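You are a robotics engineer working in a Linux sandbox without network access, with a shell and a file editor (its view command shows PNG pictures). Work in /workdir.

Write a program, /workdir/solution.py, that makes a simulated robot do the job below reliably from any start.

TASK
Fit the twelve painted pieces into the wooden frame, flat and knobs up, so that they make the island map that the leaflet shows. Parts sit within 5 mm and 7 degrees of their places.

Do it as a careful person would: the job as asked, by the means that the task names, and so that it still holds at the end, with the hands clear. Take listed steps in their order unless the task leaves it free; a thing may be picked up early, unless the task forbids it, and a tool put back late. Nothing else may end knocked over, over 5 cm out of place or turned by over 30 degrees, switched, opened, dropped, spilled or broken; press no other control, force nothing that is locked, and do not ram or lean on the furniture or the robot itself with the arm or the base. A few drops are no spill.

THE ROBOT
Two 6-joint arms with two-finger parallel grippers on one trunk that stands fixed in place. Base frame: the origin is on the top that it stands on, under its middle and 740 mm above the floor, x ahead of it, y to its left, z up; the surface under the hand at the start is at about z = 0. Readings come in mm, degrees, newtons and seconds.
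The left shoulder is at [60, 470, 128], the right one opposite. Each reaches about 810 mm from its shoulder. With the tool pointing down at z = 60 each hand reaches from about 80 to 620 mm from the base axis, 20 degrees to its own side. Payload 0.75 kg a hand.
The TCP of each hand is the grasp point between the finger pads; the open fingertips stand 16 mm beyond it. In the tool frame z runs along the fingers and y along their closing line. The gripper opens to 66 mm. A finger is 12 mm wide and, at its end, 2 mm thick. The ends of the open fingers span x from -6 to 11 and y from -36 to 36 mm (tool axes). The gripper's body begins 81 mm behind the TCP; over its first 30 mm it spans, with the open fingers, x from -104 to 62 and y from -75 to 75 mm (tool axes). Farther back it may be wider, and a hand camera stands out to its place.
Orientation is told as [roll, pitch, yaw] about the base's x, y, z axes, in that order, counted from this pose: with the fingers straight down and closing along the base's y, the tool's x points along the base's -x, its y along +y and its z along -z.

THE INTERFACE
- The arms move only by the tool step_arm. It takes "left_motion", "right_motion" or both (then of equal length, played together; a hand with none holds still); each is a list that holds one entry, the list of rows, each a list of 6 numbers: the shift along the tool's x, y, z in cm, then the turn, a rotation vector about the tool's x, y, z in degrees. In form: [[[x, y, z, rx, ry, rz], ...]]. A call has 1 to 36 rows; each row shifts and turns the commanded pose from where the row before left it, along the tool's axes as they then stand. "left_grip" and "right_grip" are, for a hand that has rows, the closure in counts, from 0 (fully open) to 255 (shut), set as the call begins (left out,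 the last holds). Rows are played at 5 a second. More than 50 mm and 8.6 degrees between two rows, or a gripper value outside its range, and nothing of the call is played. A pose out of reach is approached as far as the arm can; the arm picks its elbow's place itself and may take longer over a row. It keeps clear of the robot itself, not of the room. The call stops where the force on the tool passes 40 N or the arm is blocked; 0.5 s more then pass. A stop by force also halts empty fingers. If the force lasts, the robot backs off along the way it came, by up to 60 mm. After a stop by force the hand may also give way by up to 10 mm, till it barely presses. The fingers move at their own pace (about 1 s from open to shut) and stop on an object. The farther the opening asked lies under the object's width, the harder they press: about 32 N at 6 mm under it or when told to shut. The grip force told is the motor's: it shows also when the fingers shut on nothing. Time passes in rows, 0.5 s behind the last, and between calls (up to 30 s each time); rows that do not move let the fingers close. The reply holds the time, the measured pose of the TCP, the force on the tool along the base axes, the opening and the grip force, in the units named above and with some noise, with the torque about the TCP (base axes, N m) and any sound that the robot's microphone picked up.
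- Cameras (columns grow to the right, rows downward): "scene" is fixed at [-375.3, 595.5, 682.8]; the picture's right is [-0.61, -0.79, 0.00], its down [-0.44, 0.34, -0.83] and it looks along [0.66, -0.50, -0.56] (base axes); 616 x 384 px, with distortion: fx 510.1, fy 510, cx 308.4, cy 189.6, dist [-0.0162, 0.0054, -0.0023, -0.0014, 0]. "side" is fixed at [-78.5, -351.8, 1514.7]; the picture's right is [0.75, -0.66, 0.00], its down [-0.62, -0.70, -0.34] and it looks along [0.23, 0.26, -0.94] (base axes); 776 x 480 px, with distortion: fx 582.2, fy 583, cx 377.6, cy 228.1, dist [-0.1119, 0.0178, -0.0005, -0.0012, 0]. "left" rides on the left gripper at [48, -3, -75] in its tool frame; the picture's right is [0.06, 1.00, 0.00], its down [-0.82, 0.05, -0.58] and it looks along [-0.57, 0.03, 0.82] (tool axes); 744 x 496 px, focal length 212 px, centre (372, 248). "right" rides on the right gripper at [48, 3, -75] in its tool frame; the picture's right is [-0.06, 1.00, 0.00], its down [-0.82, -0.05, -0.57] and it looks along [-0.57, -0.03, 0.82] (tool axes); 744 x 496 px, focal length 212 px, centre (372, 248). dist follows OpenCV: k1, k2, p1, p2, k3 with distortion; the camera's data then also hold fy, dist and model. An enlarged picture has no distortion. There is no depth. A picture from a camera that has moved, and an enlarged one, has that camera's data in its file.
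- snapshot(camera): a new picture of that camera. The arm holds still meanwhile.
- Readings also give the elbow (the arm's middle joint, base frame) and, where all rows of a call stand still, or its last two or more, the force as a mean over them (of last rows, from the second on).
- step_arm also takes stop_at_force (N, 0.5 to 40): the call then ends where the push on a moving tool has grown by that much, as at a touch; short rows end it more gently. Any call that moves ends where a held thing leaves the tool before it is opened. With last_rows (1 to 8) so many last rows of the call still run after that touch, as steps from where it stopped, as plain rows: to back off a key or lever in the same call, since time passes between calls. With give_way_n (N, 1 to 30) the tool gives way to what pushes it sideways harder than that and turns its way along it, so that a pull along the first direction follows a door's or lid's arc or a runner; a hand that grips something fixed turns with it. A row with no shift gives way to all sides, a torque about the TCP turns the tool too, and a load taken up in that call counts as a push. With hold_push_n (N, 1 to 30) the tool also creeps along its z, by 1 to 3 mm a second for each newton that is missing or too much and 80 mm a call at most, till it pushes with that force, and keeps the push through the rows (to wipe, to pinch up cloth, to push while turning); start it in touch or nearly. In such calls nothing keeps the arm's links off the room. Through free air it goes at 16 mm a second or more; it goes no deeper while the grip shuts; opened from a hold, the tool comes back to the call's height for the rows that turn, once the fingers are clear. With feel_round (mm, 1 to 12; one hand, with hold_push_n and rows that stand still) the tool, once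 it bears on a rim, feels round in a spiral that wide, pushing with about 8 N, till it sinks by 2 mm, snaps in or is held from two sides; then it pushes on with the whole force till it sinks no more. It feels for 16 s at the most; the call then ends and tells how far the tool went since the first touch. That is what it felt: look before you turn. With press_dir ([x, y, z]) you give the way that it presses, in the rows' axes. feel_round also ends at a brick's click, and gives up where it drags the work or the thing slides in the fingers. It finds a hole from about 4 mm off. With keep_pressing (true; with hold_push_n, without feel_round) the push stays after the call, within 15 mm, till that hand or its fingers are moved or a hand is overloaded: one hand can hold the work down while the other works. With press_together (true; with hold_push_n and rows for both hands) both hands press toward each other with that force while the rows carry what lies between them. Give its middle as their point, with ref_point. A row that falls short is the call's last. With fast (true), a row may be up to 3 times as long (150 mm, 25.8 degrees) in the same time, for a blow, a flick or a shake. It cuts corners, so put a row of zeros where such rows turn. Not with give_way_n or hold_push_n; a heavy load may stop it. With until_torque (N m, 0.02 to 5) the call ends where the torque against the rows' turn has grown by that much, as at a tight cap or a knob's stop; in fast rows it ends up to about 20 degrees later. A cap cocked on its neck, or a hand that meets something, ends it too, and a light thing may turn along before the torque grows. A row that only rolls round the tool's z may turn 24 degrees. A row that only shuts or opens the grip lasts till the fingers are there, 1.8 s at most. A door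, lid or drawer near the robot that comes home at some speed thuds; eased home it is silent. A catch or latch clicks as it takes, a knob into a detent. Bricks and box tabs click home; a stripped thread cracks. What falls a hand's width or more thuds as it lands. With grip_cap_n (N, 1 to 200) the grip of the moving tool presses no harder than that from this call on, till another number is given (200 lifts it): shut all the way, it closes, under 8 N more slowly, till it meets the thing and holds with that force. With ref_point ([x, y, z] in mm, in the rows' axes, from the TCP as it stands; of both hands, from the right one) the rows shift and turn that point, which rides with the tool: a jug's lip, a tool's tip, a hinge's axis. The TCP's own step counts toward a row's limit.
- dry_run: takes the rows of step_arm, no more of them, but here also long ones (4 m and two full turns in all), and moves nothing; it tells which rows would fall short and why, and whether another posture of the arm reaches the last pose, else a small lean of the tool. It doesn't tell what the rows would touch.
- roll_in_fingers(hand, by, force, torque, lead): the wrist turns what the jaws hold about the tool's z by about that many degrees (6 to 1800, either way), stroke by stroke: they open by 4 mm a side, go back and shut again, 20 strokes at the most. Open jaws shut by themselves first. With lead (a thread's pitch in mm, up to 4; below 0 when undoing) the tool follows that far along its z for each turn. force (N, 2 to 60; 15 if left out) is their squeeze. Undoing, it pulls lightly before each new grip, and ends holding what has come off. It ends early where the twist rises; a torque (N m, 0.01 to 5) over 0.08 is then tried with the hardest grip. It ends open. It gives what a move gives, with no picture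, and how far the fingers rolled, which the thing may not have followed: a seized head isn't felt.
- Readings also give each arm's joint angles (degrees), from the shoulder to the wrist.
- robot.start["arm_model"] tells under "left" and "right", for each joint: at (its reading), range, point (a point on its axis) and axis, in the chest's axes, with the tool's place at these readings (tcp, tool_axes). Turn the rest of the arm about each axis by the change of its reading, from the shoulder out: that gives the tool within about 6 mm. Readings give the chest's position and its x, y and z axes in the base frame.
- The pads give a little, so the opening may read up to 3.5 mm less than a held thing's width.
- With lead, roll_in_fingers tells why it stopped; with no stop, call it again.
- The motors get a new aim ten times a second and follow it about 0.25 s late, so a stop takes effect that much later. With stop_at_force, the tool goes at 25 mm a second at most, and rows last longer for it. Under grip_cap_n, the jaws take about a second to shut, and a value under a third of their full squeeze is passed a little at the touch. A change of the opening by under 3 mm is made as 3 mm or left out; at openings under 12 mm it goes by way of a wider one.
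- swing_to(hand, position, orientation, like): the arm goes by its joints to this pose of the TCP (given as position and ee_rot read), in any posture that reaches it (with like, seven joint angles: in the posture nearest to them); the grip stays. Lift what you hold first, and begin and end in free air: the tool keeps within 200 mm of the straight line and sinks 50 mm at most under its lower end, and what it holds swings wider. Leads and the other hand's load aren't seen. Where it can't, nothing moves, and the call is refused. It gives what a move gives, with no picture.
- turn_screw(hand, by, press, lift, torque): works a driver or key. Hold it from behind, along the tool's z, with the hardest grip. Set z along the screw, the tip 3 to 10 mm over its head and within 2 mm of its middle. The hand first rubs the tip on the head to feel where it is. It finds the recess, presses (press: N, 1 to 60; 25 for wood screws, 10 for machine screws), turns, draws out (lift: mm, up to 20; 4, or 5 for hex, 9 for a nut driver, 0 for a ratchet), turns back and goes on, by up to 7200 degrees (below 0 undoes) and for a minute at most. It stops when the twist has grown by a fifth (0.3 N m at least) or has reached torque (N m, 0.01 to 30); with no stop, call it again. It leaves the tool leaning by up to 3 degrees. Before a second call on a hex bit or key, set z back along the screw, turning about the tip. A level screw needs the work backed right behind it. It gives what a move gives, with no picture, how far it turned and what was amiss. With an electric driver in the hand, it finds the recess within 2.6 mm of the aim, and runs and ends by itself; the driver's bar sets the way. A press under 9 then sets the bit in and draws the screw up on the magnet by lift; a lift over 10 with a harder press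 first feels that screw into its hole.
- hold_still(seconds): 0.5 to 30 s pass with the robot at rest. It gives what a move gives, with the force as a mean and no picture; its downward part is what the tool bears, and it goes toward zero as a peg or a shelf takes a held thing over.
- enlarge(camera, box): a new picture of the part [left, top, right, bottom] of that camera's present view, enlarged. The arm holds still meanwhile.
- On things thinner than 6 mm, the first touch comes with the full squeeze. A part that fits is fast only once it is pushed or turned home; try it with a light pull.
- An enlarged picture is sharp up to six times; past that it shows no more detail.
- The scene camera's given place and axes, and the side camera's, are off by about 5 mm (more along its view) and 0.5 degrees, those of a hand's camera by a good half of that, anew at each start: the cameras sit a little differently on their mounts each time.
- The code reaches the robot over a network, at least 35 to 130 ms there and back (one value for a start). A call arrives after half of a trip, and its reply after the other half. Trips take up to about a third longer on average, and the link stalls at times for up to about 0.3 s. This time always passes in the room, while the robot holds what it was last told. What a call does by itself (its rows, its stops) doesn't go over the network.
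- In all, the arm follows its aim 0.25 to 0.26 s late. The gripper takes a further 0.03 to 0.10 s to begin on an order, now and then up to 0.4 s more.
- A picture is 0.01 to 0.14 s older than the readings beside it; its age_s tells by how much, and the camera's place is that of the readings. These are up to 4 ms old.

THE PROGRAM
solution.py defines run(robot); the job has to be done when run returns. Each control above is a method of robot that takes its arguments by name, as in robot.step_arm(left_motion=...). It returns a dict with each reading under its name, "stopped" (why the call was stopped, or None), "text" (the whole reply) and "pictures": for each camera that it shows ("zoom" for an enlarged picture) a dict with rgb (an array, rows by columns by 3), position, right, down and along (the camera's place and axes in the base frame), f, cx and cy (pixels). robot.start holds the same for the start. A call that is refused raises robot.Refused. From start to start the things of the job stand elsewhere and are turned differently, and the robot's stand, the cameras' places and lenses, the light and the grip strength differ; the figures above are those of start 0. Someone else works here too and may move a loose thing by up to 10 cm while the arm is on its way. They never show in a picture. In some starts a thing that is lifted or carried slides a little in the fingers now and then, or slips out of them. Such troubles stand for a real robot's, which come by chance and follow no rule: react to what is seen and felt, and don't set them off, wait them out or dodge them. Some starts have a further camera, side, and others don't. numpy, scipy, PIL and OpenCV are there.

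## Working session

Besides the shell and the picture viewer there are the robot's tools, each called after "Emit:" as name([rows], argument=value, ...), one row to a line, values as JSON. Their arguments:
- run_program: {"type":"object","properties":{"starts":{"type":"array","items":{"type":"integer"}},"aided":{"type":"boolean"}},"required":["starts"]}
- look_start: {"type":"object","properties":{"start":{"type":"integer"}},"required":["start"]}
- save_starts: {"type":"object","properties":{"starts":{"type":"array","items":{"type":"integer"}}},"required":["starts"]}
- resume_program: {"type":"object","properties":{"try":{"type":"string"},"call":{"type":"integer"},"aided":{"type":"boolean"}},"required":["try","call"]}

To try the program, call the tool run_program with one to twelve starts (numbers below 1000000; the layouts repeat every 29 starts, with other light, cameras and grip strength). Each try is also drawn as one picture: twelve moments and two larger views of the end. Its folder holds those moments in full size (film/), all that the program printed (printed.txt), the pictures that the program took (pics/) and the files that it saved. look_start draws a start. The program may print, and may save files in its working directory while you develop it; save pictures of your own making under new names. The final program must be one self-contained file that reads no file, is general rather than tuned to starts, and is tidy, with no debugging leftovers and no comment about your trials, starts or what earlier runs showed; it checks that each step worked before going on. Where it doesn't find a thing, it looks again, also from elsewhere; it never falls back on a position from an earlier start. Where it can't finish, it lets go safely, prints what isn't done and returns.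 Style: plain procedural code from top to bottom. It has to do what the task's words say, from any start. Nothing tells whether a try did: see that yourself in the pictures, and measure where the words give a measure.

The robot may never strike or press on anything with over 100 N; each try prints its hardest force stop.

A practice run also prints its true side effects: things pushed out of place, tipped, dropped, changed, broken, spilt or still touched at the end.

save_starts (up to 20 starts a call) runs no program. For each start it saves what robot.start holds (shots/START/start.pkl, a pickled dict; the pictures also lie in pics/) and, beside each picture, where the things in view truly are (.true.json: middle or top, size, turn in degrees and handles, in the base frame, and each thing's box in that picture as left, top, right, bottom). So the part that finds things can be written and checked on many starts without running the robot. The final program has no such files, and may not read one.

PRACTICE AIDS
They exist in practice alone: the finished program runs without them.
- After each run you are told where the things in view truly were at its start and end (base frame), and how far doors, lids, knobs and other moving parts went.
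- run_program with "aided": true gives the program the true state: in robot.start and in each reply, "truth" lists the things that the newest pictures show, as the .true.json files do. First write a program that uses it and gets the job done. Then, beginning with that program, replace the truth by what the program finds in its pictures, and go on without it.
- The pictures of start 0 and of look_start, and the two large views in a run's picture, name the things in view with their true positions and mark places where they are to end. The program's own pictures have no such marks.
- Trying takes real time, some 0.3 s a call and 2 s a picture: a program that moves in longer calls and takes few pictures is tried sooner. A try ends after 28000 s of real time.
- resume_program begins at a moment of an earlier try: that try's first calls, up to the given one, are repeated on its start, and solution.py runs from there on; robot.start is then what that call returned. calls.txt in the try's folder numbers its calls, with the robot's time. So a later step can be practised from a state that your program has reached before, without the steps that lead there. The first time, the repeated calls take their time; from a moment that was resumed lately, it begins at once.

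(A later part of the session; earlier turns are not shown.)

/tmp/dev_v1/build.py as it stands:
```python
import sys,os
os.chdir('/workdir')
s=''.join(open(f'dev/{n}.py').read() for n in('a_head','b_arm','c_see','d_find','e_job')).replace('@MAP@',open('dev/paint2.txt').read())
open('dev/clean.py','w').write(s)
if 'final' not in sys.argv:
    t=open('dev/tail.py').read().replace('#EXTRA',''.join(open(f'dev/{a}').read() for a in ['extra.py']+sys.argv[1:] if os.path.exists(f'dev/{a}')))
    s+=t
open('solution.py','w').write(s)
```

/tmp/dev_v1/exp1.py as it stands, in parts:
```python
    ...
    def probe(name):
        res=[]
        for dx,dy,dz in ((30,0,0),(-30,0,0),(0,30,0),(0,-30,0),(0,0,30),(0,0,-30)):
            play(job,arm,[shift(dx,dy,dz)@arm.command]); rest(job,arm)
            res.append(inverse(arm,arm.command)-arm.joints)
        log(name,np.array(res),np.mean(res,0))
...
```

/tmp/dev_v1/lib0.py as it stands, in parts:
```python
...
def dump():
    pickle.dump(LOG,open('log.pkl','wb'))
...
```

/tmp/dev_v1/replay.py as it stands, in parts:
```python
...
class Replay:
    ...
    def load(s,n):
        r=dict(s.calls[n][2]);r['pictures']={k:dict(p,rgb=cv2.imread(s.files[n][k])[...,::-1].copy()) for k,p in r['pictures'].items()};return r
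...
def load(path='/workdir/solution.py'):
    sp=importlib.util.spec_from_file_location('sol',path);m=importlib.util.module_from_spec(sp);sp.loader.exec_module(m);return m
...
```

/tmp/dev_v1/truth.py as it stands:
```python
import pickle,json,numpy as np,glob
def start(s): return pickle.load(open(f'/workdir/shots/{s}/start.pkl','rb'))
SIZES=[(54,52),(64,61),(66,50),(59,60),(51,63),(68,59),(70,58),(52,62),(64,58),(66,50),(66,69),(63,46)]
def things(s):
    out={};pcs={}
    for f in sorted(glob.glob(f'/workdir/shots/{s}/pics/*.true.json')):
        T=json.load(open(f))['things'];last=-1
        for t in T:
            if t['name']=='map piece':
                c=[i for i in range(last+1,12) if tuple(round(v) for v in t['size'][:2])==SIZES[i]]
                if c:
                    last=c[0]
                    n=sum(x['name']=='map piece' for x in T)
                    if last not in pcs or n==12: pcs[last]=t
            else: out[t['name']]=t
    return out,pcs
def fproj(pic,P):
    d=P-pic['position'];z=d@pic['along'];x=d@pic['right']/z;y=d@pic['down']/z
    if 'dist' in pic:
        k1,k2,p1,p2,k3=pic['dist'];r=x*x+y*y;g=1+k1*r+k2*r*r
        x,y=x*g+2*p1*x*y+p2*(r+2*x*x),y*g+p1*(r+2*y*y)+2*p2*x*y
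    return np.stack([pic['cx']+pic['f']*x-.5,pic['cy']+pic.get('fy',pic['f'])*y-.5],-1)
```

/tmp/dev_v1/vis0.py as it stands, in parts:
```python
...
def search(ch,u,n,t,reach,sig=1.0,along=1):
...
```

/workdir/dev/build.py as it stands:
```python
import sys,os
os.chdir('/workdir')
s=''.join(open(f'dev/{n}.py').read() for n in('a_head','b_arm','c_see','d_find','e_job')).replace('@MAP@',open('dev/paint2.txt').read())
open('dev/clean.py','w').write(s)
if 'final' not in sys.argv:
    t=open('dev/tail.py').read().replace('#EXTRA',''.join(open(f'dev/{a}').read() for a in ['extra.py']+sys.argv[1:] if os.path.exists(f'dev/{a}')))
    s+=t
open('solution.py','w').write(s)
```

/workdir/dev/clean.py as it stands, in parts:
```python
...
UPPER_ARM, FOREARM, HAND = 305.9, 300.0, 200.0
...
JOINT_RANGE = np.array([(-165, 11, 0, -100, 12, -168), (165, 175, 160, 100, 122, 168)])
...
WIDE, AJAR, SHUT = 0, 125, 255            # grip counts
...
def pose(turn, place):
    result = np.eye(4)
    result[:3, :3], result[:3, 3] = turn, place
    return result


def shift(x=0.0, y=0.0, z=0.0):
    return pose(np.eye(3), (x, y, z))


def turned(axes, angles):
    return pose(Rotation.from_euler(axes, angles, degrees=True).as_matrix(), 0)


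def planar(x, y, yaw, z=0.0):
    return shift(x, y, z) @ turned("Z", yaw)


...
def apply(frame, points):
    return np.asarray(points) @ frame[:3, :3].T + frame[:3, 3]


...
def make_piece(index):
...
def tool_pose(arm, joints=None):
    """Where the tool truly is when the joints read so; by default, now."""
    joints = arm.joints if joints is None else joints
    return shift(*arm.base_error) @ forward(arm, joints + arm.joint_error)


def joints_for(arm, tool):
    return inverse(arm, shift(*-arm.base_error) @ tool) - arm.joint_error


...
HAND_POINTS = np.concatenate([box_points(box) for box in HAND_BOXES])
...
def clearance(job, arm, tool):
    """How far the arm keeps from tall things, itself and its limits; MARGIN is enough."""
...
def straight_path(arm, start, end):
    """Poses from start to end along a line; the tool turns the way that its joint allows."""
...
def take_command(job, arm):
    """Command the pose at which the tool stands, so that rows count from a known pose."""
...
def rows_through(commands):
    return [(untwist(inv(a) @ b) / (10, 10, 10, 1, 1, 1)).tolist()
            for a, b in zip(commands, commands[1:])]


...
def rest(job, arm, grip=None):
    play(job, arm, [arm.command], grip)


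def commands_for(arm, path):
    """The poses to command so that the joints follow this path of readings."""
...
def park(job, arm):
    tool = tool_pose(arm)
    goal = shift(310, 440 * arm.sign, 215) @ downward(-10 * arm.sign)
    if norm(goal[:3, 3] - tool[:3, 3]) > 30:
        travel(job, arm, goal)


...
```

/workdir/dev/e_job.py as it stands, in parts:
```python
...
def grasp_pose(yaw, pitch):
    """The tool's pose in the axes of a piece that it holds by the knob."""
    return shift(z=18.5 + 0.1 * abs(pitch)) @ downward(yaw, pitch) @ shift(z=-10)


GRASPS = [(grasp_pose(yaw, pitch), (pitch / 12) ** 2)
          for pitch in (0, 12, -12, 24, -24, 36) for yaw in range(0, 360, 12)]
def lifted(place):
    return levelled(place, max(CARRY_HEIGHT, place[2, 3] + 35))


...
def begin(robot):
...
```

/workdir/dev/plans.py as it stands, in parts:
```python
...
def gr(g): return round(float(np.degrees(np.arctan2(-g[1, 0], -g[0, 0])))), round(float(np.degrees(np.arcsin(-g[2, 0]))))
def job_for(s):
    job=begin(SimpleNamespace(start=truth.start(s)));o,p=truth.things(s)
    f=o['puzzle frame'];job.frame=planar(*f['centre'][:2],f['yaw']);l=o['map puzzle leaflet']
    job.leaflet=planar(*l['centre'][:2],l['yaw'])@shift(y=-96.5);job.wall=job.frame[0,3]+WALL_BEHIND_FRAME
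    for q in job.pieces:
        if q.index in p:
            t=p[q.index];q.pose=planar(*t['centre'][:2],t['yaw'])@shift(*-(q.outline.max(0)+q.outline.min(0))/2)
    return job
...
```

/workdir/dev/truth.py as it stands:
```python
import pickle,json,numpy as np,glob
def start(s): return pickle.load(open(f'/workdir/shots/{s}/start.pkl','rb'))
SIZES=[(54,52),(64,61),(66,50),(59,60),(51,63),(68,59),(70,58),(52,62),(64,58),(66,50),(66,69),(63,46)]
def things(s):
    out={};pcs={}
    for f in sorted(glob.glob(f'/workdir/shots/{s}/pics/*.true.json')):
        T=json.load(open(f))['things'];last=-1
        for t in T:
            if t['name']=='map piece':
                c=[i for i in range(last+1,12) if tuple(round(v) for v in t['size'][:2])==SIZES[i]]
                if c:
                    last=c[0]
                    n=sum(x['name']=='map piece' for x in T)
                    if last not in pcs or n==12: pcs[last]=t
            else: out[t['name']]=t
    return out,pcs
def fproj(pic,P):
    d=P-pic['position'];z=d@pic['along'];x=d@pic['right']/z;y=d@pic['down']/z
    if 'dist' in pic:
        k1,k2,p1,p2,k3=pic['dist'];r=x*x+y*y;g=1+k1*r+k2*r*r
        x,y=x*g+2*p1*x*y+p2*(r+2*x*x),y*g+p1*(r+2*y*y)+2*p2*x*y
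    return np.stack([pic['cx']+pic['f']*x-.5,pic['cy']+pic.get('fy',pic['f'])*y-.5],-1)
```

```bash
cd /workdir && cat > /tmp/c1.py <<'EOF'
import sys;sys.path.insert(0,'/workdir/dev')
from plans import *
def parts(job,arm,tool):
    joints, wrist = joints_for(arm, tool), apply(tool, (0, 0, -HAND))
    lim=np.min([joints - JOINT_RANGE[0], JOINT_RANGE[1] - joints],axis=0)
    upper_arm = apply(turned("ZY", (joints[0], -joints[1])), (1, 0, 0))
    hand = apply(tool, HAND_POINTS); near = hand - arm.shoulder
    g=[np.maximum(norm(near[:, :2], axis=1) - 90, near[:, 2] - 10).min(),np.maximum(norm(near[:, :2], axis=1) - 62, near[:, 2] - 40).min(),(norm(np.cross(near, upper_arm), axis=1) - 45).min(),(hand[:,2]-35).min()]
    return joints.round(0),np.round(g),round(lim.min())
np.set_printoptions(linewidth=200,suppress=True)
for s,i,a in((24,2,1),(26,1,0)):
    job=job_for(s);q=[p for p in job.pieces if p.index==i][0];arm=job.arms[a]
    print(s,q.pose[:3,3],norm(q.pose[:2,3]-arm.shoulder[:2]))
    res=sorted(((min(clearance(job,arm,q.pose@g),clearance(job,arm,lifted(q.pose)@g)),g) for g,c in GRASPS),key=lambda e:-e[0])
    for c,g in res[:12]: print(round(c,1),gr(g),parts(job,arm,q.pose@g),parts(job,arm,lifted(q.pose)@g)[1:])
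import pickle
print(pickle.load(open('runs/022_start53/calls.pkl','rb'))[0][2]['arm_model']['right'])
EOF
python3 /tmp/c1.py; ls shots | wc -l
```

```text
24 [ 184.66105412 -465.77486888    0.        ] 124.73263465530884
10.1 (144, 36) (array([ 21.,  80., 133., -12.,  72., 168.]), array([12., 21., 22., 13.]), 0) (array([38., 40., 34., 73.]), 3)
9.6 (60, 36) (array([ -21.,   81.,  134.,   14.,   72., -165.]), array([10., 21., 25., 13.]), 3) (array([30., 38., 37., 73.]), 6)
8.8 (72, 36) (array([ -15.,   80.,  132.,   10.,   73., -169.]), array([14., 22., 21., 13.]), -1) (array([42., 42., 33., 73.]), 2)
8.5 (156, 36) (array([ 27.,  82., 135., -15.,  71., 164.]), array([ 8., 22., 27., 13.]), 4) (array([26., 36., 40., 73.]), 8)
8.4 (-72, -24) (array([  3.,  89., 136.,  -1.,  67.,  -1.]), array([ 8., 36., 54., 27.]), 24) (array([32., 36., 60., 87.]), 30)
7.5 (-24, -24) (array([ 22.,  92., 140., -13.,  64., -22.]), array([ 8., 36., 52., 27.]), 20) (array([14., 36., 60., 87.]), 27)
6.8 (48, 36) (array([ -27.,   83.,  136.,   18.,   70., -162.]), array([ 7., 23., 32., 13.]), 6) (array([18., 35., 45., 73.]), 11)
6.5 (-120, -24) (array([-16.,  92., 139.,  12.,  65.,  20.]), array([ 7., 35., 51., 27.]), 21) (array([16., 35., 59., 87.]), 27)
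6.4 (-84, -24) (array([ -2.,  89., 136.,   3.,  66.,   4.]), array([ 6., 34., 52., 27.]), 24) (array([32., 34., 58., 87.]), 30)
6.4 (132, 36) (array([ 15.,  79., 131.,  -8.,  73., 172.]), array([17., 24., 21., 13.]), -4) (array([47., 45., 33., 73.]), -2)
6.2 (168, 36) (array([ 33.,  84., 137., -19.,  70., 161.]), array([ 6., 24., 35., 13.]), 7) (array([14., 34., 48., 73.]), 13)
5.7 (-60, -24) (array([  8.,  89., 136.,  -4.,  66.,  -6.]), array([ 6., 34., 51., 27.]), 24) (array([32., 34., 57., 87.]), 30)
26 [ 98.31966897 343.09730021   0.        ] 132.56203168707435
16.4 (-12, -24) (array([-73.,  87., 135.,  -0.,  67.,  -1.]), array([16., 44., 62., 27.]), 25) (array([35., 44., 67., 87.]), 31)
15.1 (36, -24) (array([-54.,  91., 138., -13.,  64., -22.]), array([15., 43., 60., 27.]), 22) (array([21., 43., 67., 87.]), 28)
14.5 (-60, -24) (array([-91.,  90., 138.,  13.,  64.,  21.]), array([15., 43., 59., 27.]), 22) (array([23., 43., 66., 87.]), 28)
14.0 (-24, -24) (array([-77.,  87., 135.,   3.,  66.,   5.]), array([14., 42., 59., 27.]), 25) (array([33., 42., 64., 87.]), 31)
13.6 (0, -24) (array([-68.,  87., 135.,  -4.,  66.,  -6.]), array([14., 42., 59., 27.]), 25) (array([33., 42., 64., 87.]), 31)
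12.9 (24, -24) (array([-59.,  89., 137., -10.,  65., -17.]), array([13., 41., 58., 27.]), 23) (array([31., 41., 64., 87.]), 29)
12.7 (-48, -24) (array([-87.,  89., 136.,   9.,  65.,  16.]), array([13., 41., 58., 27.]), 24) (array([32., 41., 64., 87.]), 30)
12.6 (120, 36) (array([ -96.,   80.,  133.,   15.,   72., -165.]), array([17., 25., 32., 13.]), 3) (array([36., 45., 43., 73.]), 7)
12.6 (108, 36) (array([-101.,   82.,  135.,   19.,   70., -161.]), array([14., 29., 39., 13.]), 7) (array([24., 42., 51., 73.]), 12)
12.6 (-144, 36) (array([-50.,  81., 133., -15.,  71., 164.]), array([16., 25., 33., 13.]), 4) (array([34., 44., 44., 73.]), 8)
12.6 (-132, 36) (array([-44.,  83., 135., -19.,  70., 160.]), array([14., 30., 41., 13.]), 8) (array([22., 42., 53., 73.]), 13)
12.5 (-36, -24) (array([-82.,  88., 135.,   6.,  66.,  10.]), array([13., 41., 58., 27.]), 25) (array([32., 41., 63., 87.]), 30)
{'at': [61.66, 24.36, 0.0, 53.36, 0.07, 103.28, 61.3], 'range': [[-175.0, 175.0], [-104.0, 70.0], [0.0, 0.0], [2.0, 178.0], [-175.0, 175.0], [-105.0, 126.0], [-175.0, 175.0]], 'point': [[60.0, -470.0, -48.0], [60.0, -470.0, 0.0], [60.0, -470.0, 0.0], [144.5, -313.4, 248.8], [237.2, -141.4, 291.3], [283.6, -55.4, 312.6], [282.6, -56.9, 207.9]], 'axis': [[0.0, 0.0, 1.0], [-0.8802, 0.4747, 0.0], [0.0, 0.0, 0.0], [-0.8802, 0.4747, 0.0], [0.4638, 0.86, 0.2128], [-0.8803, 0.4745, 0.0012], [-0.0093, -0.0147, -0.9998]], 'slides': [False, False, False, False, False, False, False], 'tcp': [281.8, -58.3, 112.9], 'tool_axes': [[-0.9999, -0.0058, 0.0086], [-0.0059, 0.9999, -0.0146], [-0.0085, -0.0147, -0.9999]]}
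29
```

```bash
cd /workdir && ls shots/24/pics runs/022_start53/film; python3 - <<'EOF'
import cv2,numpy as np,glob
ims=[]
for s in (24,26):
    for f in sorted(glob.glob(f'shots/{s}/pics/*s[ci]*.png')):
        im=cv2.imread(f);print(f,im.shape);ims.append(cv2.resize(im,(900,560)))
while len(ims)%2: ims.append(ims[0]*0)
cv2.imwrite('view/a.png',np.vstack([np.hstack(ims[i:i+2]) for i in range(0,len(ims),2)]))
EOF
```

```text
runs/022_start53/film:
00_0s.png
01_29s.png
02_60s.png
03_84s.png
04_111s.png
05_138s.png
06_172s.png
07_213s.png
08_263s.png
09_330s.png
10_412s.png
11_486s.png

shots/24/pics:
000_left.json
000_left.png
000_left.true.json
000_right.json
000_right.png
000_right.true.json
000_scene.json
000_scene.png
000_scene.true.json
000_side.json
000_side.png
000_side.true.json
shots/24/pics/000_scene.png (384, 616, 3)
shots/24/pics/000_side.png (480, 776, 3)
shots/26/pics/000_scene.png (384, 616, 3)
shots/26/pics/000_side.png (480, 776, 3)
```

View /workdir/view/a.png

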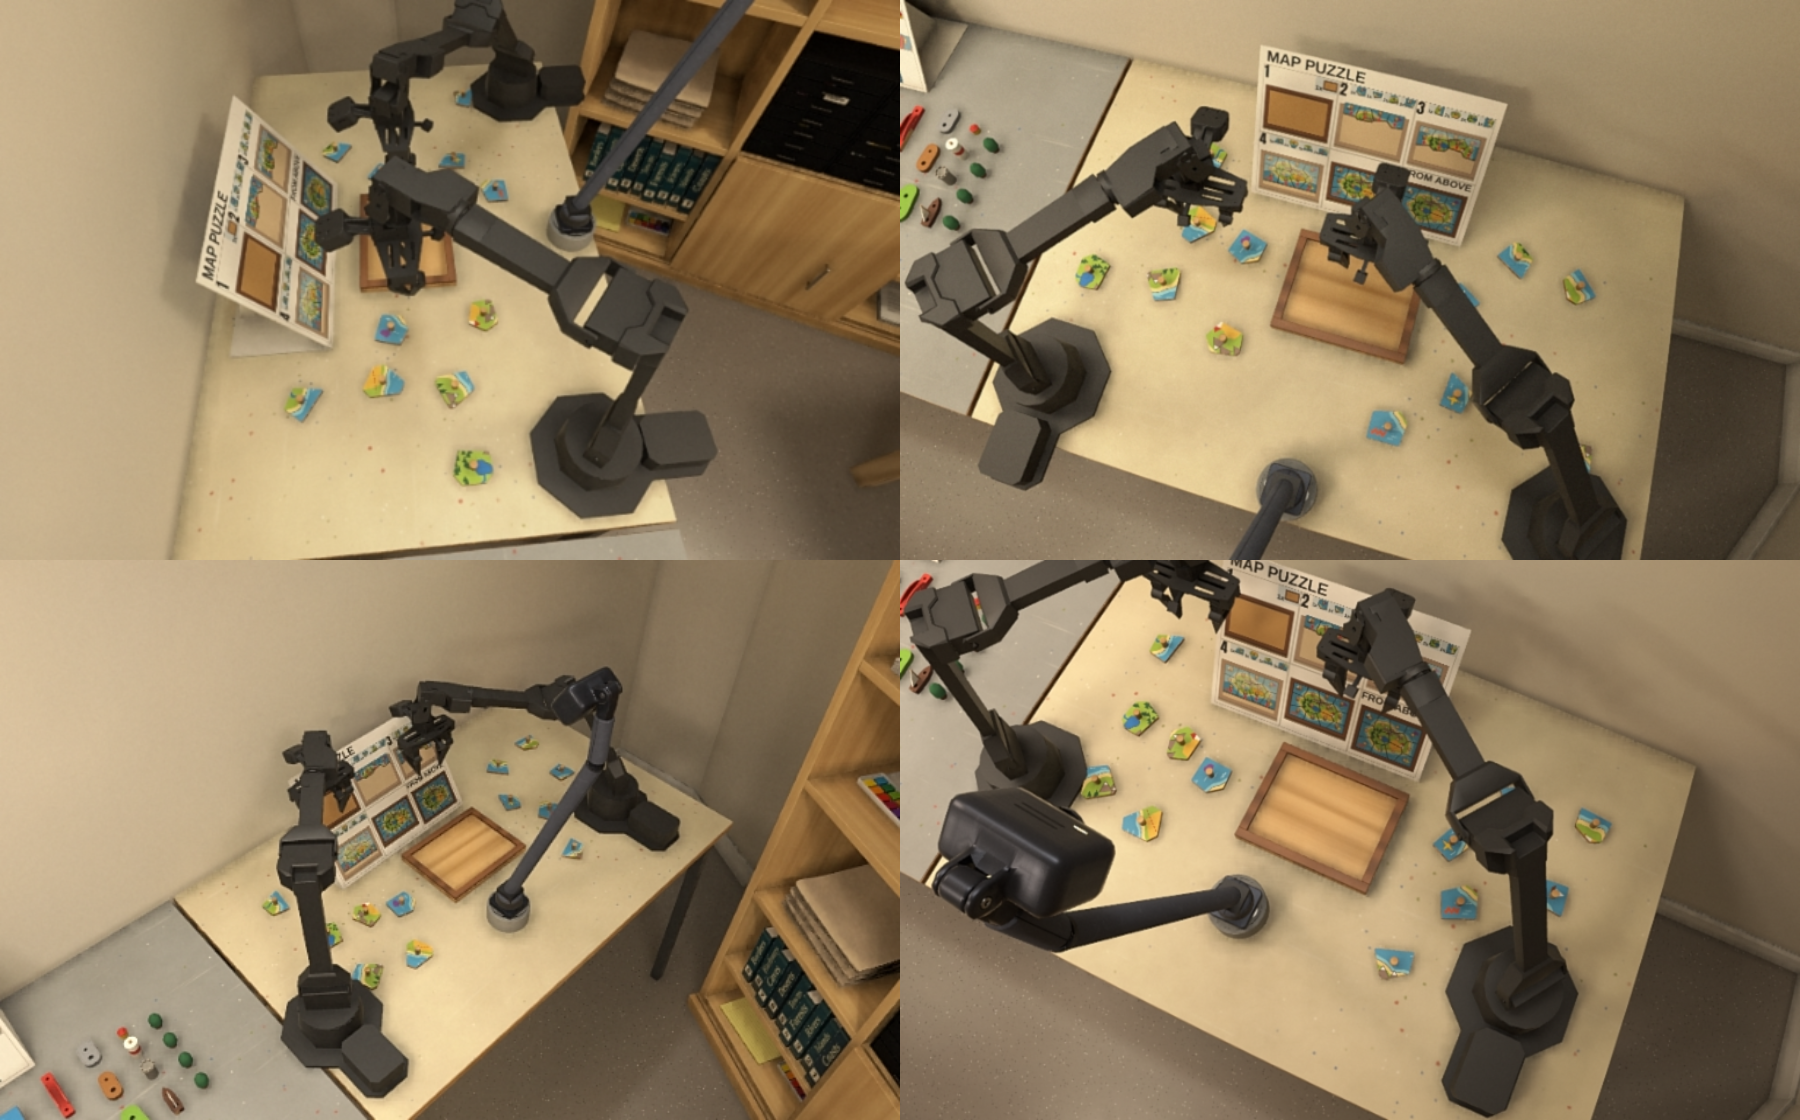

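```bash
cd /workdir && cat > dev/probe.py <<'EOF'
def _probe(robot):
    job = begin(robot); arm = job.arms[1]; out = []
    for a in job.arms: take_command(job, a); park(job, a)
    for r, az in ((124.7, 0), (132, 60), (115, 0), (140, 90)):
        at = arm.shoulder * (1, 1, 0) + r * np.array([np.cos(np.radians(az)), np.sin(np.radians(az)), 0])
        away = np.array([np.cos(np.radians(az)), np.sin(np.radians(az)), 0])
        for pitch in (0, 12, -12, 24, -24, 36, -36, 45):
            for yaw in range(0, 360, 15):
                g = shift(*at) @ grasp_pose(yaw, pitch)
                j = joints_for(arm, g)
                if np.min([j - JOINT_RANGE[0], JOINT_RANGE[1] - j]) < -3: continue
                up = shift(z=60) @ g; far = shift(*(away * 130 + (0, 0, 40))) @ up
                path = straight_path(arm, tool_pose(arm), far)
                path = path[::-(len(path) // 26 + 1)][::-1] + [shift(*(away * 40)) @ up, up, shift(z=30) @ g, shift(z=12) @ g, g]
                cmds = commands_for(arm, [joints_for(arm, t) for t in path])
                try: t = robot.dry_run(right_motion=[rows_through([arm.command, *cmds])])['text']
                except robot.Refused as e: t = 'REFUSED ' + str(e)
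                out.append((r, az, pitch, yaw, len(path), t, g, cmds[-1]))
    _pickle.dump(out, open('probe.pkl', 'wb'))
run = _probe
EOF
python3 dev/build.py probe.py
```

```text
(no output)
```

Emit:
run_program(starts=[53])

```text
start 53: the program ran to its end; ended at 44 s after 666 calls; force stops 0; side effects: none; picture: runs/023_start53/film.png
truly, at the start (base frame, mm): map piece middle [402.0, -208.0, 14.0], turned -124.0 degrees; map piece middle [282.0, 333.0, 14.0], turned 111.0 degrees; map piece middle [189.0, -467.0, 14.0], turned 76.0 degrees; map piece middle [392.0, 203.0, 14.0], turned -16.0 degrees; map piece middle [515.0, -297.0, 14.0], turned -32.0 degrees; map piece middle [266.0, 477.0, 14.0], turned 170.0 degrees; map piece middle [213.0, 188.0, 14.0], turned 82.0 degrees; map piece middle [487.0, -415.0, 14.0], turned -48.0 degrees; map piece middle [149.0, -135.0, 14.0], turned -89.0 degrees; map piece middle [561.0, 332.0, 14.0], turned -121.0 degrees; map piece middle [411.0, 313.0, 14.0], turned -111.0 degrees; map piece middle [236.0, -240.0, 14.0], turned 173.0 degrees; puzzle frame middle [357.0, -10.0, 12.0], turned -90.0 degrees; map puzzle leaflet middle [604.0, 25.0, 133.0], turned -90.0 degrees
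truly, at the end (base frame, mm): map piece middle [402.0, -208.0, 14.0], turned -124.0 degrees; map piece middle [282.0, 333.0, 14.0], turned 111.0 degrees; map piece middle [189.0, -467.0, 14.0], turned 76.0 degrees; map piece middle [392.0, 203.0, 14.0], turned -16.0 degrees; map piece middle [515.0, -297.0, 14.0], turned -32.0 degrees; map piece middle [266.0, 477.0, 14.0], turned 170.0 degrees; map piece middle [213.0, 188.0, 14.0], turned 82.0 degrees; map piece middle [487.0, -415.0, 14.0], turned -48.0 degrees; map piece middle [149.0, -135.0, 14.0], turned -89.0 degrees; map piece middle [561.0, 332.0, 14.0], turned -121.0 degrees; map piece middle [411.0, 313.0, 14.0], turned -111.0 degrees; map piece middle [236.0, -240.0, 14.0], turned 173.0 degrees; model tree middle [337.0, 788.0, 22.0], turned -90.0 degrees; model tree middle [277.0, 788.0, 22.0], turned -90.0 degrees; model tree middle [397.0, 788.0, 22.0], turned -90.0 degrees; model tree middle [457.0, 788.0, 22.0], turned -90.0 degrees
```

```bash
cd /workdir && cat > /tmp/c2.py <<'EOF'
import sys;sys.path.insert(0,'/workdir/dev')
from plans import *
from collections import Counter
out=pickle.load(open('runs/023_start53/probe.pkl','rb'))
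print(Counter(re.sub(r'[\d.]+','N',o[5])[:230] for o in out).most_common(8))
job=job_for(24);arm=job.arms[1]
for key in sorted({(o[0],o[1]) for o in out}):
    print(key)
    for p in (0,12,-12,24,-24,36,-36,45):
        row={o[3]:o for o in out if (o[0],o[1],o[2])==(*key,p)}
        print(f'{p:4d}',' '.join(('   .' if y not in row else f'{"+" if "fall short" not in row[y][5] else "x"}{clearance(job,arm,row[y][6]):<3.0f}') for y in range(0,360,15)))
EOF
python3 /tmp/c2.py
```

```text
[("right hand would fall short: row N, N, N, N (row N: the arm would meet the robot's body; short by N mm and N degrees; no clear posture reaches the last pose from here)", 497), ('every row is in reach', 51), ("right hand would fall short: row N, N, N (row N: the arm would meet the robot's body; short by N mm and N degrees; no clear posture reaches the last pose from here)", 23), ("right hand would fall short: row N, N, N (row N: the arm would meet the robot's body; short by N mm and N degrees; no clear posture reaches the last pose from here; it does with the tool turned by [-N, N, N] degrees about the base", 19), ("right hand would fall short: row N, N, N (row N: the arm would meet the robot's body; short by N mm and N degrees; no clear posture reaches the last pose from here; it does with the tool turned by [-N, -N, N] degrees about the bas", 11), ("right hand would fall short: row N, N (row N: the arm would meet the robot's body; short by N mm and N degrees; no clear posture reaches the last pose from here; it does with the tool turned by [-N, -N, N] degrees about the base a", 8), ("right hand would fall short: row N, N, N (row N: the arm would meet the robot's body; short by N mm and N degrees; no clear posture reaches the last pose from here; it does with the tool turned by [-N, -N,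 -N] degrees about the ba", 7), ("right hand would fall short: row N, N, N, N (row N: the arm would meet the robot's body; short by N mm and N degrees; no clear posture reaches the last pose from here; it does with the tool turned by [-N, N, N] degrees about the b", 6)]
(115, 0)
   0 x-37 x-40 x-34 x-28 x-28 x-28 x-28 x-28 x-28 x-28 x-32 x-55    . x-55 x-32 x-28 x-28 x-28 x-28 x-28 x-28 x-28 x-34 x-40
  12 x-51 x-54 x-42 x-34 x-35 x-34 x-33 x-29 x-25 x-16 x-28 x-34    . x-34 x-28 x-16 x-25 x-29 x-33 x-34 x-35 x-34 x-42 x-54
 -12 x-20 x-23 x-21 x-14 x-25 x-29 x-33 x-34 x-35 x-35 x-51 x-52    . x-52 x-51 x-35 x-35 x-34 x-33 x-29 x-25 x-14 x-21 x-23
  24 x-62 x-64 x-46 x-46 x-43 x-43 x-34 x-25 x-12 x-4  x-11    .    .    . x-11 x-4  x-12 x-25 x-34 x-43 x-43 x-46 x-46 x-64
 -24 x-1  x-4  x-5  x-3  x-12 x-25 x-34 x-43 x-43 x-46 x-60 x-69    . x-69 x-60 x-46 x-43 x-43 x-34 x-25 x-12 x-3  x-5  x-4 
  36    .    .    . x-56 x-55 x-42 x-29 x-15 x3   x3   x6      .    .    . x6   x3   x3   x-15 x-29 x-42 x-55 x-56    .    .
 -36 x-0  x-0  x-0  x-0  x-0  x-15 x-29 x-42 x-55 x-56    .    .    .    .    . x-56 x-55 x-42 x-29 x-15 x-0  x-0  x-0  x-0 
  45    .    .    . x-66 x-57 x-40 x-27 x-4  x-2  x-2     .    .    .    .    . x-2  x-2  x-4  x-27 x-40 x-57 x-66    .    .
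(124.7, 0)
   0 x-28 x-31 x-25 x-23 x-28 x-28 x-28 x-28 x-28 x-28 x-28 x-45    . x-45 x-28 x-28 x-28 x-28 x-28 x-28 x-28 x-23 x-25 x-31
  12 x-42 x-45 x-34 x-34 x-34 x-34 x-29 x-25 x-22 x-13 x-19 x-24    . x-24 x-19 x-13 x-22 x-25 x-29 x-34 x-34 x-34 x-34 x-45
 -12 +-10 x-14 x-12 x-5  x-22 x-25 x-29 x-34 x-34 x-34 x-51 x-58    . x-58 x-51 x-34 x-34 x-34 x-29 x-25 x-22 x-5  x-12 x-14
  24 x-53 x-55 x-43 x-43 x-43 x-38 x-28 x-23 x-4  x-3  x-3     .    .    . x-3  x-3  x-4  x-23 x-28 x-38 x-43 x-43 x-43 x-55
 -24 +9   x5   x5   x6   x-4  x-23 x-28 x-38 x-43 x-43 x-56 x-76    . x-76 x-56 x-43 x-43 x-38 x-28 x-23 x-4  x6   x5   x5  
  36    .    . x-51 x-55 x-55 x-40 x-29 x-8  x6   x10  x8      .    .    . x8   x10  x6   x-8  x-29 x-40 x-55 x-55 x-51    .
 -36 +-0  x-0  x-0  x-0  x-0  x-8  x-29 x-40 x-55 x-55 x-55    .    .    . x-55 x-55 x-55 x-40 x-29 x-8  x-0  x-0  x-0  x-0 
  45    .    .    . x-66 x-53 x-35 x-20 x-2  x-2  x-2     .    .    .    .    . x-2  x-2  x-2  x-20 x-35 x-53 x-66    .    .
(132, 60)
   0 x-28 x-16 x-18 x-23 x-21 x-23 x-18 x-16 x-28 x-28 x-28 x-28 x-28 x-24 x-28 x-38    . x-38 x-28 x-24 x-28 x-28 x-28 x-28
  12 x-34 x-34 x-29 x-37 x-35 x-37 x-29 x-34 x-34 x-34 x-29 x-25 x-15 x-13 x-13 +-17    . +-17 x-13 x-13 x-15 x-25 x-29 x-34
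 -12 x-15 x2   x-4  x-6  +-3  +-6  x-4  x2   x-15 x-25 x-29 x-34 x-34 x-34 x-51 x-55    . x-55 x-51 x-34 x-34 x-34 x-29 x-25
  24 x-43 x-43 x-36 x-48 x-47 x-48 x-36 x-43 x-43 x-34 x-25 x-17 x2   x-1  x-0     .    .    . +-0  x-1  x2   x-17 x-25 x-34
 -24 x2   x14  x12  +13  +16  +13  +12  x14  x2   x-17 x-25 x-34 x-43 x-43 x-51 x-76    . x-76 x-51 x-43 x-43 x-34 x-25 x-17
  36 x-50 x-55 x-46    .    .    . x-46 x-55 x-50 x-34 x-23 x-3  x13  x13  x8      .    .    . +8   +13  x13  x-3  x-23 x-34
 -36 x-0  x-0  x-0  +-0  +-0  +-0  +-0  x-0  x-0  x-3  x-23 x-34 x-50 x-55 x-52    .    .    . x-52 x-55 x-50 x-34 x-23 x-3 
  45 x-51 x-66    .    .    .    .    . x-66 x-51 x-35 x-15 x-2  x-2  x-2     .    .    .    .    . +-2  x-2  x-2  x-15 x-35
(140, 90)
   0 x-25 x-28 x-23 x-9  x-10 +-15 +-13 x-15 x-10 x-9  x-23 x-28 x-25 x-28 x-23 x-19 x-28 +-34    . x-34 x-28 x-19 x-23 x-28
  12 x-25 x-30 x-34 x-27 x-23 x-29 x-29 x-29 x-23 x-27 x-34 x-30 x-25 x-21 x-8  x-8  +-12 +-10    . +-10 x-12 x-8  x-8  x-21
 -12 x-25 x-21 x-8  x9   +3   +2   +5   +2   x3   x9   x-8  x-21 x-25 x-30 x-34 x-27 x-48 x-51    . x-51 x-48 x-27 x-34 x-30
  24 x-23 x-30 x-42 x-42 x-31 x-47 x-47 x-47 x-31 x-42 x-42 x-30 x-23 x-10 x8   +7   +8      .    .    . +8   x7   x8   x-10
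 -24 x-23 x-10 x8   +22  +20  +21  +24  +21  +20  x22  x8   x-10 x-23 x-30 x-42 x-42 x-47 x-76    . x-76 x-47 x-42 x-42 x-30
  36 x-16 x-29 x-44 x-53 x-43    .    .    . x-43 x-53 x-44 x-29 x-16 x4   x13  +13  +8      .    .    . +8   +13  x13  x4  
 -36 x-16 x-0  x-0  +-0  +-0  +-0  +-0  +-0  +-0  x-0  x-0  x-0  x-16 x-29 x-44 x-53 x-48    .    .    . x-48 x-53 x-44 x-29
  45 x-9  x-28 x-43 x-59    .    .    .    .    . x-59 x-43 x-28 x-9  x-2  +-2  +-2     .    .    .    .    . +-2  x-2  x-2 
```

```bash
cd /workdir && cat > /tmp/c3.py <<'EOF'
import sys;sys.path.insert(0,'/workdir/dev')
from plans import *
out=pickle.load(open('runs/023_start53/probe.pkl','rb'))
for o in out:
    if (o[0],o[2],o[3]) in [(115,-24,0),(115,-36,0),(115,-12,0),(124.7,-24,15),(124.7,-24,30),(124.7,-36,15),(124.7,-12,15),(124.7,0,0),(132,0,60),(132,-24,15),(132,-24,105),(124.7,36,135)]: print(o[:5],o[5][27:330])
ds=[]
for s in range(29):
    job=job_for(s)
    for q in job.pieces:
        if q.pose is not None:
            for a in job.arms:
                d=q.pose[:2,3]-a.shoulder[:2]
                if norm(d)<175: ds.append((round(norm(d)),s,q.index,a.side,round(np.degrees(np.arctan2(d[1],d[0])))))
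print(sorted(ds))
EOF
python3 /tmp/c3.py
```

```text
(124.7, 0, 0, 0, 9) : row 7, 8, 9 (row 7: the arm would meet the robot's body; short by 5.0 mm and 0.0 degrees; no clear posture reaches the last pose from here; it does with the tool turned by [0.0, 15.0, 0.0] degrees about the base axes)
(124.7, 0, -12, 15, 9) : row 7, 8, 9 (row 7: the arm would meet the robot's body; short by 24.0 mm and 0.0 degrees; no clear posture reaches the last pose from here; it does with the tool turned by [28.0, 8.0, -6.0] degrees about the base axes)
(124.7, 0, -24, 15, 10) : row 7, 8, 9, 10 (row 7: the arm would meet the robot's body; short by 5.0 mm and 0.0 degrees; another posture of the arm reaches the last pose)
(124.7, 0, -24, 30, 11) : row 8, 9, 10, 11 (row 8: the arm would meet the robot's body; short by 11.0 mm and 0.0 degrees; no clear posture reaches the last pose from here)
(124.7, 0, 36, 135, 28) : row 25, 26, 27, 28 (row 25: the arm would meet the robot's body; short by 16.0 mm and 0.0 degrees; no clear posture reaches the last pose from here)
(124.7, 0, -36, 15, 12) : row 10, 11, 12 (row 10: the arm would meet the robot's body; short by 28.0 mm and 0.0 degrees; another posture of the arm reaches the last pose)
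(132, 60, 0, 60, 15) : row 15 (row 15: the arm would meet the robot's body; short by 13.0 mm and 1.0 degrees; no clear posture reaches the last pose from here; it does with the tool turned by [-15.0, -4.0, 0.0] degrees about the base axes)
(132, 60, -24, 15, 15) : row 12, 13, 14, 15 (row 12: the arm would meet the robot's body; short by 13.0 mm and 0.0 degrees; no clear posture reaches the last pose from here)
(132, 60, -24, 105, 21) : row 19, 20, 21 (row 19: the arm would meet the robot's body; short by 23.0 mm and 0.0 degrees; no clear posture reaches the last pose from here; it does with the tool turned by [-14.0, -4.0, 0.0] degrees about the base axes)
(115, 0, -12, 0, 9) : row 6, 7, 8, 9 (row 6: the arm would meet the robot's body; short by 5.0 mm and 0.0 degrees; no clear posture reaches the last pose from here)
(115, 0, -24, 0, 10) : row 7, 8, 9, 10 (row 7: the arm would meet the robot's body; short by 8.0 mm and 0.0 degrees; no clear posture reaches the last pose from here; it does with the tool turned by [-10.0, 11.0, 4.0] degrees about the base axes)
(115, 0, -36, 0, 12) : row 9, 10, 11, 12 (row 9: the arm would meet the robot's body; short by 5.0 mm and 0.0 degrees; another posture of the arm reaches the last pose)Traceback (most recent call last):
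  File "/tmp/c3.py", line 8, in <module>
    job=job_for(s)
  File "/workdir/dev/plans.py", line 8, in job_for
    f=o['puzzle frame'];job.frame=planar(*f['centre'][:2],f['yaw']);l=o['map puzzle leaflet']
      ~^^^^^^^^^^^^^^^^
KeyError: 'puzzle frame'
```

```bash
cd /workdir && cat dev/truth.py; cat > /tmp/c4.py <<'EOF'
import sys;sys.path.insert(0,'/workdir/dev')
from plans import *
ds=[];P=[]
pcs=[make_piece(i) for i in range(12)]
for s in range(29):
    o,p=truth.things(s)
    for i,t in p.items():
        q=pcs[i];at=(planar(*t['centre'][:2],t['yaw'])@shift(*-(q.outline.max(0)+q.outline.min(0))/2))[:2,3];P.append(t['centre'][:2])
        for sg in (1,-1):
            d=at-np.array([60,470*sg])
            if norm(d)<190: ds.append((round(norm(d)),round(norm(np.array(t['centre'][:2])-[60,470*sg])),s,i,sg,round(np.degrees(np.arctan2(d[1],d[0])))))
print(sorted(ds),len(P))
P=np.array(P);print(P.min(0),P.max(0),np.sort(norm(P,axis=1))[:8],np.sort(norm(P,axis=1))[-5:])
EOF
python3 /tmp/c4.py
```

```text
import pickle,json,numpy as np,glob
def start(s): return pickle.load(open(f'/workdir/shots/{s}/start.pkl','rb'))
SIZES=[(54,52),(64,61),(66,50),(59,60),(51,63),(68,59),(70,58),(52,62),(64,58),(66,50),(66,69),(63,46)]
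def things(s):
    out={};pcs={}
    for f in sorted(glob.glob(f'/workdir/shots/{s}/pics/*.true.json')):
        T=json.load(open(f))['things'];last=-1
        for t in T:
            if t['name']=='map piece':
                c=[i for i in range(last+1,12) if tuple(round(v) for v in t['size'][:2])==SIZES[i]]
                if c:
                    last=c[0]
                    n=sum(x['name']=='map piece' for x in T)
                    if last not in pcs or n==12: pcs[last]=t
            else: out[t['name']]=t
    return out,pcs
def fproj(pic,P):
    d=P-pic['position'];z=d@pic['along'];x=d@pic['right']/z;y=d@pic['down']/z
    if 'dist' in pic:
        k1,k2,p1,p2,k3=pic['dist'];r=x*x+y*y;g=1+k1*r+k2*r*r
        x,y=x*g+2*p1*x*y+p2*(r+2*x*x),y*g+p1*(r+2*y*y)+2*p2*x*y
    return np.stack([pic['cx']+pic['f']*x-.5,pic['cy']+pic.get('fy',pic['f'])*y-.5],-1)
[(125, 129, 24, 2, -1, 2), (133, 133, 26, 1, 1, -73), (133, 135, 9, 2, -1, 74), (134, 132, 17, 2, -1, -5), (134, 133, 17, 5, 1, 1), (136, 133, 13, 4, -1, -15), (139, 138, 12, 5, 1, -92), (139, 139, 6, 5, 1, 9), (141, 140, 16, 5, 1, -70), (144, 143, 11, 5, 1, -70), (144, 145, 28, 2, -1, 98), (150, 154, 13, 2, -1, 29), (153, 152, 22, 7, -1, 33), (154, 156, 14, 11, -1, 20), (157, 155, 0, 2, -1, 12), (157, 156, 5, 2, -1, 89), (160, 159, 19, 7, -1, 10), (160, 159, 27, 5, 1, -65), (160, 160, 20, 1, 1, -3), (169, 171, 26, 8, -1, 53), (170, 169, 25, 1, 1, -70), (172, 171, 7, 0, -1, 52), (174, 174, 2, 4, -1, -10), (174, 177, 4, 2, -1, 0), (175, 176, 3, 5, 1, -45), (175, 176, 11, 11, -1, 66), (176, 177, 8, 1, 1, -33), (180, 175, 8, 2, -1, 20), (181, 178, 26, 0, -1, -3), (183, 181, 12, 2, -1, 28), (183, 186, 0, 11, -1, 55), (184, 184, 16, 9, 1, -21), (185, 187, 9, 11, -1, 16), (186, 189, 16, 2, -1, -7), (189, 189, 22, 5, 1, -58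), (189, 190, 4, 1, 1, -57), (189, 191, 1, 4, -1, 13)] 348
[  21. -593.] [628. 564.] [110.13627922 113.87712676 115.21284651 116.84605256 119.63277143
 120.2081528  137.38267722 140.66271716] [716.04469134 725.5460013  728.4016749  734.60533622 740.46606945]
```

```bash
cd /workdir && cat > dev/probe.py <<'EOF'
def _probe(robot):
    job = begin(robot); arm = job.arms[1]; out = []
    for a in job.arms: take_command(job, a); park(job, a)
    for r, az in ((110, 0), (116, 0), (122, 0), (122, 70), (128, 30), (140, 90), (150, 30)):
        at = arm.shoulder * (1, 1, 0) + r * np.array([np.cos(np.radians(az)), np.sin(np.radians(az)), 0])
        away = np.array([np.cos(np.radians(az)), np.sin(np.radians(az)), 0])
        for pitch in (0, -12, -24, -30):
            for off in range(-48, 49, 6):
                g = shift(*at) @ grasp_pose(az + off, pitch)
                up = shift(*(away * max(0, 160 - r) + (0, 0, 60))) @ g; far = shift(*(away * 100 + (0, 0, 40))) @ up
                path = straight_path(arm, tool_pose(arm), far)
                path = path[::-(len(path) // 26 + 1)][::-1] + [up, shift(*(away * max(0, 160 - r) / 2 + (0, 0, 36))) @ g, shift(z=12) @ g, g]
                cmds = commands_for(arm, [joints_for(arm, t) for t in path])
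                try: t = robot.dry_run(right_motion=[rows_through([arm.command, *cmds])])['text']
                except robot.Refused as e: t = 'REFUSED ' + str(e)
                out.append((r, az, pitch, off, len(path), t, g, cmds[-1]))
    _pickle.dump(out, open('probe.pkl', 'wb'))
run = _probe
EOF
python3 dev/build.py probe.py
cat > /tmp/c2.py <<'EOF'
import sys;sys.path.insert(0,'/workdir/dev')
from plans import *
out=pickle.load(open('runs/024_start53/probe.pkl','rb'))
job=job_for(24);arm=job.arms[1]
def first(o):
    m=re.search(r'short: row (\d+)',o[5]); return '+' if not m else 'abcdefg'[min(6,o[4]-int(m.group(1)))]
for key in sorted({(o[0],o[1]) for o in out}):
    print(key)
    for p in (0,-12,-24,-30):
        print(f'{p:4d}',' '.join(f'{first(o)}{clearance(job,arm,o[6]):<3.0f}' for o in out if (o[0],o[1],o[2])==(*key,p)))
EOF
```

```text
(no output)
```

Emit:
run_program(starts=[53])

```text
start 53: the program ran to its end; ended at 33 s after 482 calls; force stops 0; side effects: none; picture: runs/024_start53/film.png
truly, at the start (base frame, mm): map piece middle [402.0, -208.0, 14.0], turned -124.0 degrees; map piece middle [282.0, 333.0, 14.0], turned 111.0 degrees; map piece middle [189.0, -467.0, 14.0], turned 76.0 degrees; map piece middle [392.0, 203.0, 14.0], turned -16.0 degrees; map piece middle [515.0, -297.0, 14.0], turned -32.0 degrees; map piece middle [266.0, 477.0, 14.0], turned 170.0 degrees; map piece middle [213.0, 188.0, 14.0], turned 82.0 degrees; map piece middle [487.0, -415.0, 14.0], turned -48.0 degrees; map piece middle [149.0, -135.0, 14.0], turned -89.0 degrees; map piece middle [561.0, 332.0, 14.0], turned -121.0 degrees; map piece middle [411.0, 313.0, 14.0], turned -111.0 degrees; map piece middle [236.0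, -240.0, 14.0], turned 173.0 degrees; puzzle frame middle [357.0, -10.0, 12.0], turned -90.0 degrees; map puzzle leaflet middle [604.0, 25.0, 133.0], turned -90.0 degrees
truly, at the end (base frame, mm): map piece middle [402.0, -208.0, 14.0], turned -124.0 degrees; map piece middle [282.0, 333.0, 14.0], turned 111.0 degrees; map piece middle [189.0, -467.0, 14.0], turned 76.0 degrees; map piece middle [392.0, 203.0, 14.0], turned -16.0 degrees; map piece middle [515.0, -297.0, 14.0], turned -32.0 degrees; map piece middle [266.0, 477.0, 14.0], turned 170.0 degrees; map piece middle [213.0, 188.0, 14.0], turned 82.0 degrees; map piece middle [487.0, -415.0, 14.0], turned -48.0 degrees; map piece middle [149.0, -135.0, 14.0], turned -89.0 degrees; map piece middle [561.0, 332.0, 14.0], turned -121.0 degrees; map piece middle [411.0, 313.0, 14.0], turned -111.0 degrees; map piece middle [236.0, -240.0, 14.0], turned 173.0 degrees; model tree middle [337.0, 788.0, 22.0], turned -90.0 degrees; model tree middle [277.0, 788.0, 22.0], turned -90.0 degrees; model tree middle [397.0, 788.0, 22.0], turned -90.0 degrees; model tree middle [457.0, 788.0, 22.0], turned -90.0 degrees
```

```bash
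cd /workdir && python3 /tmp/c2.py
```

```text
(110, 0)
   0 c-29 c-28 c-34 c-38 c-41 c-42 b-42 b-42 b-42 b-42 b-42 b-42 c-41 c-38 c-34 c-28 c-29
 -12 c-19 c-21 c-24 c-26 b-28 b-28 b-28 b-27 b-25 b-27 b-28 b-28 b-28 c-26 c-24 c-21 c-19
 -24 c-8  c-9  c-10 b-10 b-10 b-10 b-9  b-7  b-6  b-7  b-9  b-10 b-10 b-10 c-10 c-9  c-8 
 -30 c-1  c-2  c-2  b-1  b-0  b0   b2   b3   b5   b3   b2   b0   b-0  b-1  b-2  c-2  c-1 
(116, 0)
   0 c-29 c-26 c-28 c-33 c-36 b-39 b-40 b-39 b-36 b-39 b-40 b-39 b-36 c-33 c-28 c-26 c-29
 -12 c-14 c-15 c-18 b-20 b-22 b-22 b-22 b-21 b-19 b-21 b-22 b-22 b-22 b-20 c-18 c-15 c-14
 -24 c-2  c-3  b-4  b-4  b-4  b-4  b-3  b-1  b0   b-1  b-3  b-4  b-4  b-4  b-4  c-3  c-2 
 -30 c5   c4   b4   b5   b5   b6   b8   b9   b11  b9   b8   b6   b5   b5   b4   b4   c5  
(122, 0)
   0 c-28 c-21 c-23 c-27 b-31 b-33 b-34 b-33 b-30 b-33 b-34 b-33 b-31 c-27 c-23 c-21 c-28
 -12 c-9  c-9  c-12 b-14 b-16 b-16 b-16 a-15 a-13 a-15 b-16 b-16 b-16 b-14 c-12 c-9  c-9 
 -24 c4   c3   b2   b2   b2   b2   b3   b5   +6   +5   b3   b2   b2   b2   b2   b3   c4  
 -30 c11  c10  b10  b11  b11  b12  b13  b13  +13  +13  b13  b12  b11  b11  b10  b10  c11 
(122, 70)
   0 c-28 c-21 c-23 c-27 b-31 b-33 b-34 b-33 b-30 b-33 b-34 b-33 b-31 b-27 c-23 c-21 c-28
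 -12 c-9  c-9  b-12 b-14 b-16 b-16 b-16 a-15 +-13 +-15 a-16 b-16 b-16 b-14 b-12 b-9  b-9 
 -24 c4   b3   b2   b2   b2   b2   b3   b5   +6   +5   +3   +2   b2   b2   b2   b3   b4  
 -30 c11  b10  b10  b11  b11  b12  b13  b13  +13  +13  +13  +12  b11  b11  b10  b10  b11 
(128, 30)
   0 c-23 c-16 c-17 b-21 b-25 b-27 b-28 a-27 a-24 b-27 b-28 b-27 b-25 b-21 c-17 c-16 c-23
 -12 c-5  c-3  b-6  b-8  b-10 a-10 +-10 +-9  +-7  +-9  a-10 b-10 b-10 b-8  b-6  c-3  c-5 
 -24 c10  b9   b8   b8   b8   +8   +9   +11  +12  +11  +9   b8   b8   b8   b8   c9   c10 
 -30 c13  b13  b13  b13  b13  +13  +13  +13  +13  +13  +13  b13  b13  b13  b13  c13  c13 
(140, 90)
   0 b-13 b-6  b-6  b-10 a-13 +-15 +-16 +-15 +-13 +-15 a-16 b-15 b-13 b-10 b-6  c-6  c-13
 -12 b6   b8   a6   +3   +2   +2   +2   +3   +5   +3   +2   +2   a2   b3   b6   b8   c6  
 -24 a22  +21  +20  +20  +20  +20  +21  +22  +24  +22  +21  +20  +20  +20  a20  b21  b22 
 -30 +13  +13  +13  +13  +13  +13  +13  +13  +13  +13  +13  +13  +13  +13  +13  b13  b13 
(150, 30)
   0 c-4  b3   b4   b-0  a-3  +-5  +-6  +-5  +-3  +-5  +-6  +-5  a-3  b-0  b4   c3   c-4 
 -12 b14  a18  +15  +13  +12  +12  +12  +13  +15  +13  +12  +12  +12  +13  a15  b18  b14 
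 -24 +27  +27  +27  +27  +27  +27  +27  +27  +27  +27  +27  +27  +27  +27  +27  +27  b27 
 -30 +13  +13  +13  +13  +13  +13  +13  +13  +13  +13  +13  +13  +13  +13  +13  +13  b13 
```

```bash
cd /workdir && python3 - <<'EOF'
s=open('dev/probe.py').read()
s=s.replace("((110, 0), (116, 0), (122, 0), (122, 70), (128, 30), (140, 90), (150, 30))","((110, 0), (116, 0), (122, 0), (122.01, 0), (122.02, 0))").replace("(0, -12, -24, -30)","(-12, -24)")
s=s.replace("        away =","        if r == 122.01: rest(job, arm, AJAR)\n        if r == 122.02: rest(job, arm, WIDE)\n        away =")
s=s.replace("*cmds])])","*cmds])], **({'right_grip': AJAR} if r < 122.005 else {}))")
open('dev/probe.py','w').write(s)
EOF
python3 dev/build.py probe.py; sed -i 's/024_/025_/; s/(0,-12,-24,-30)/(-12,-24)/' /tmp/c2.py; echo "print(out[0][5])" >> /tmp/c2.py
```

```text
(no output)
```

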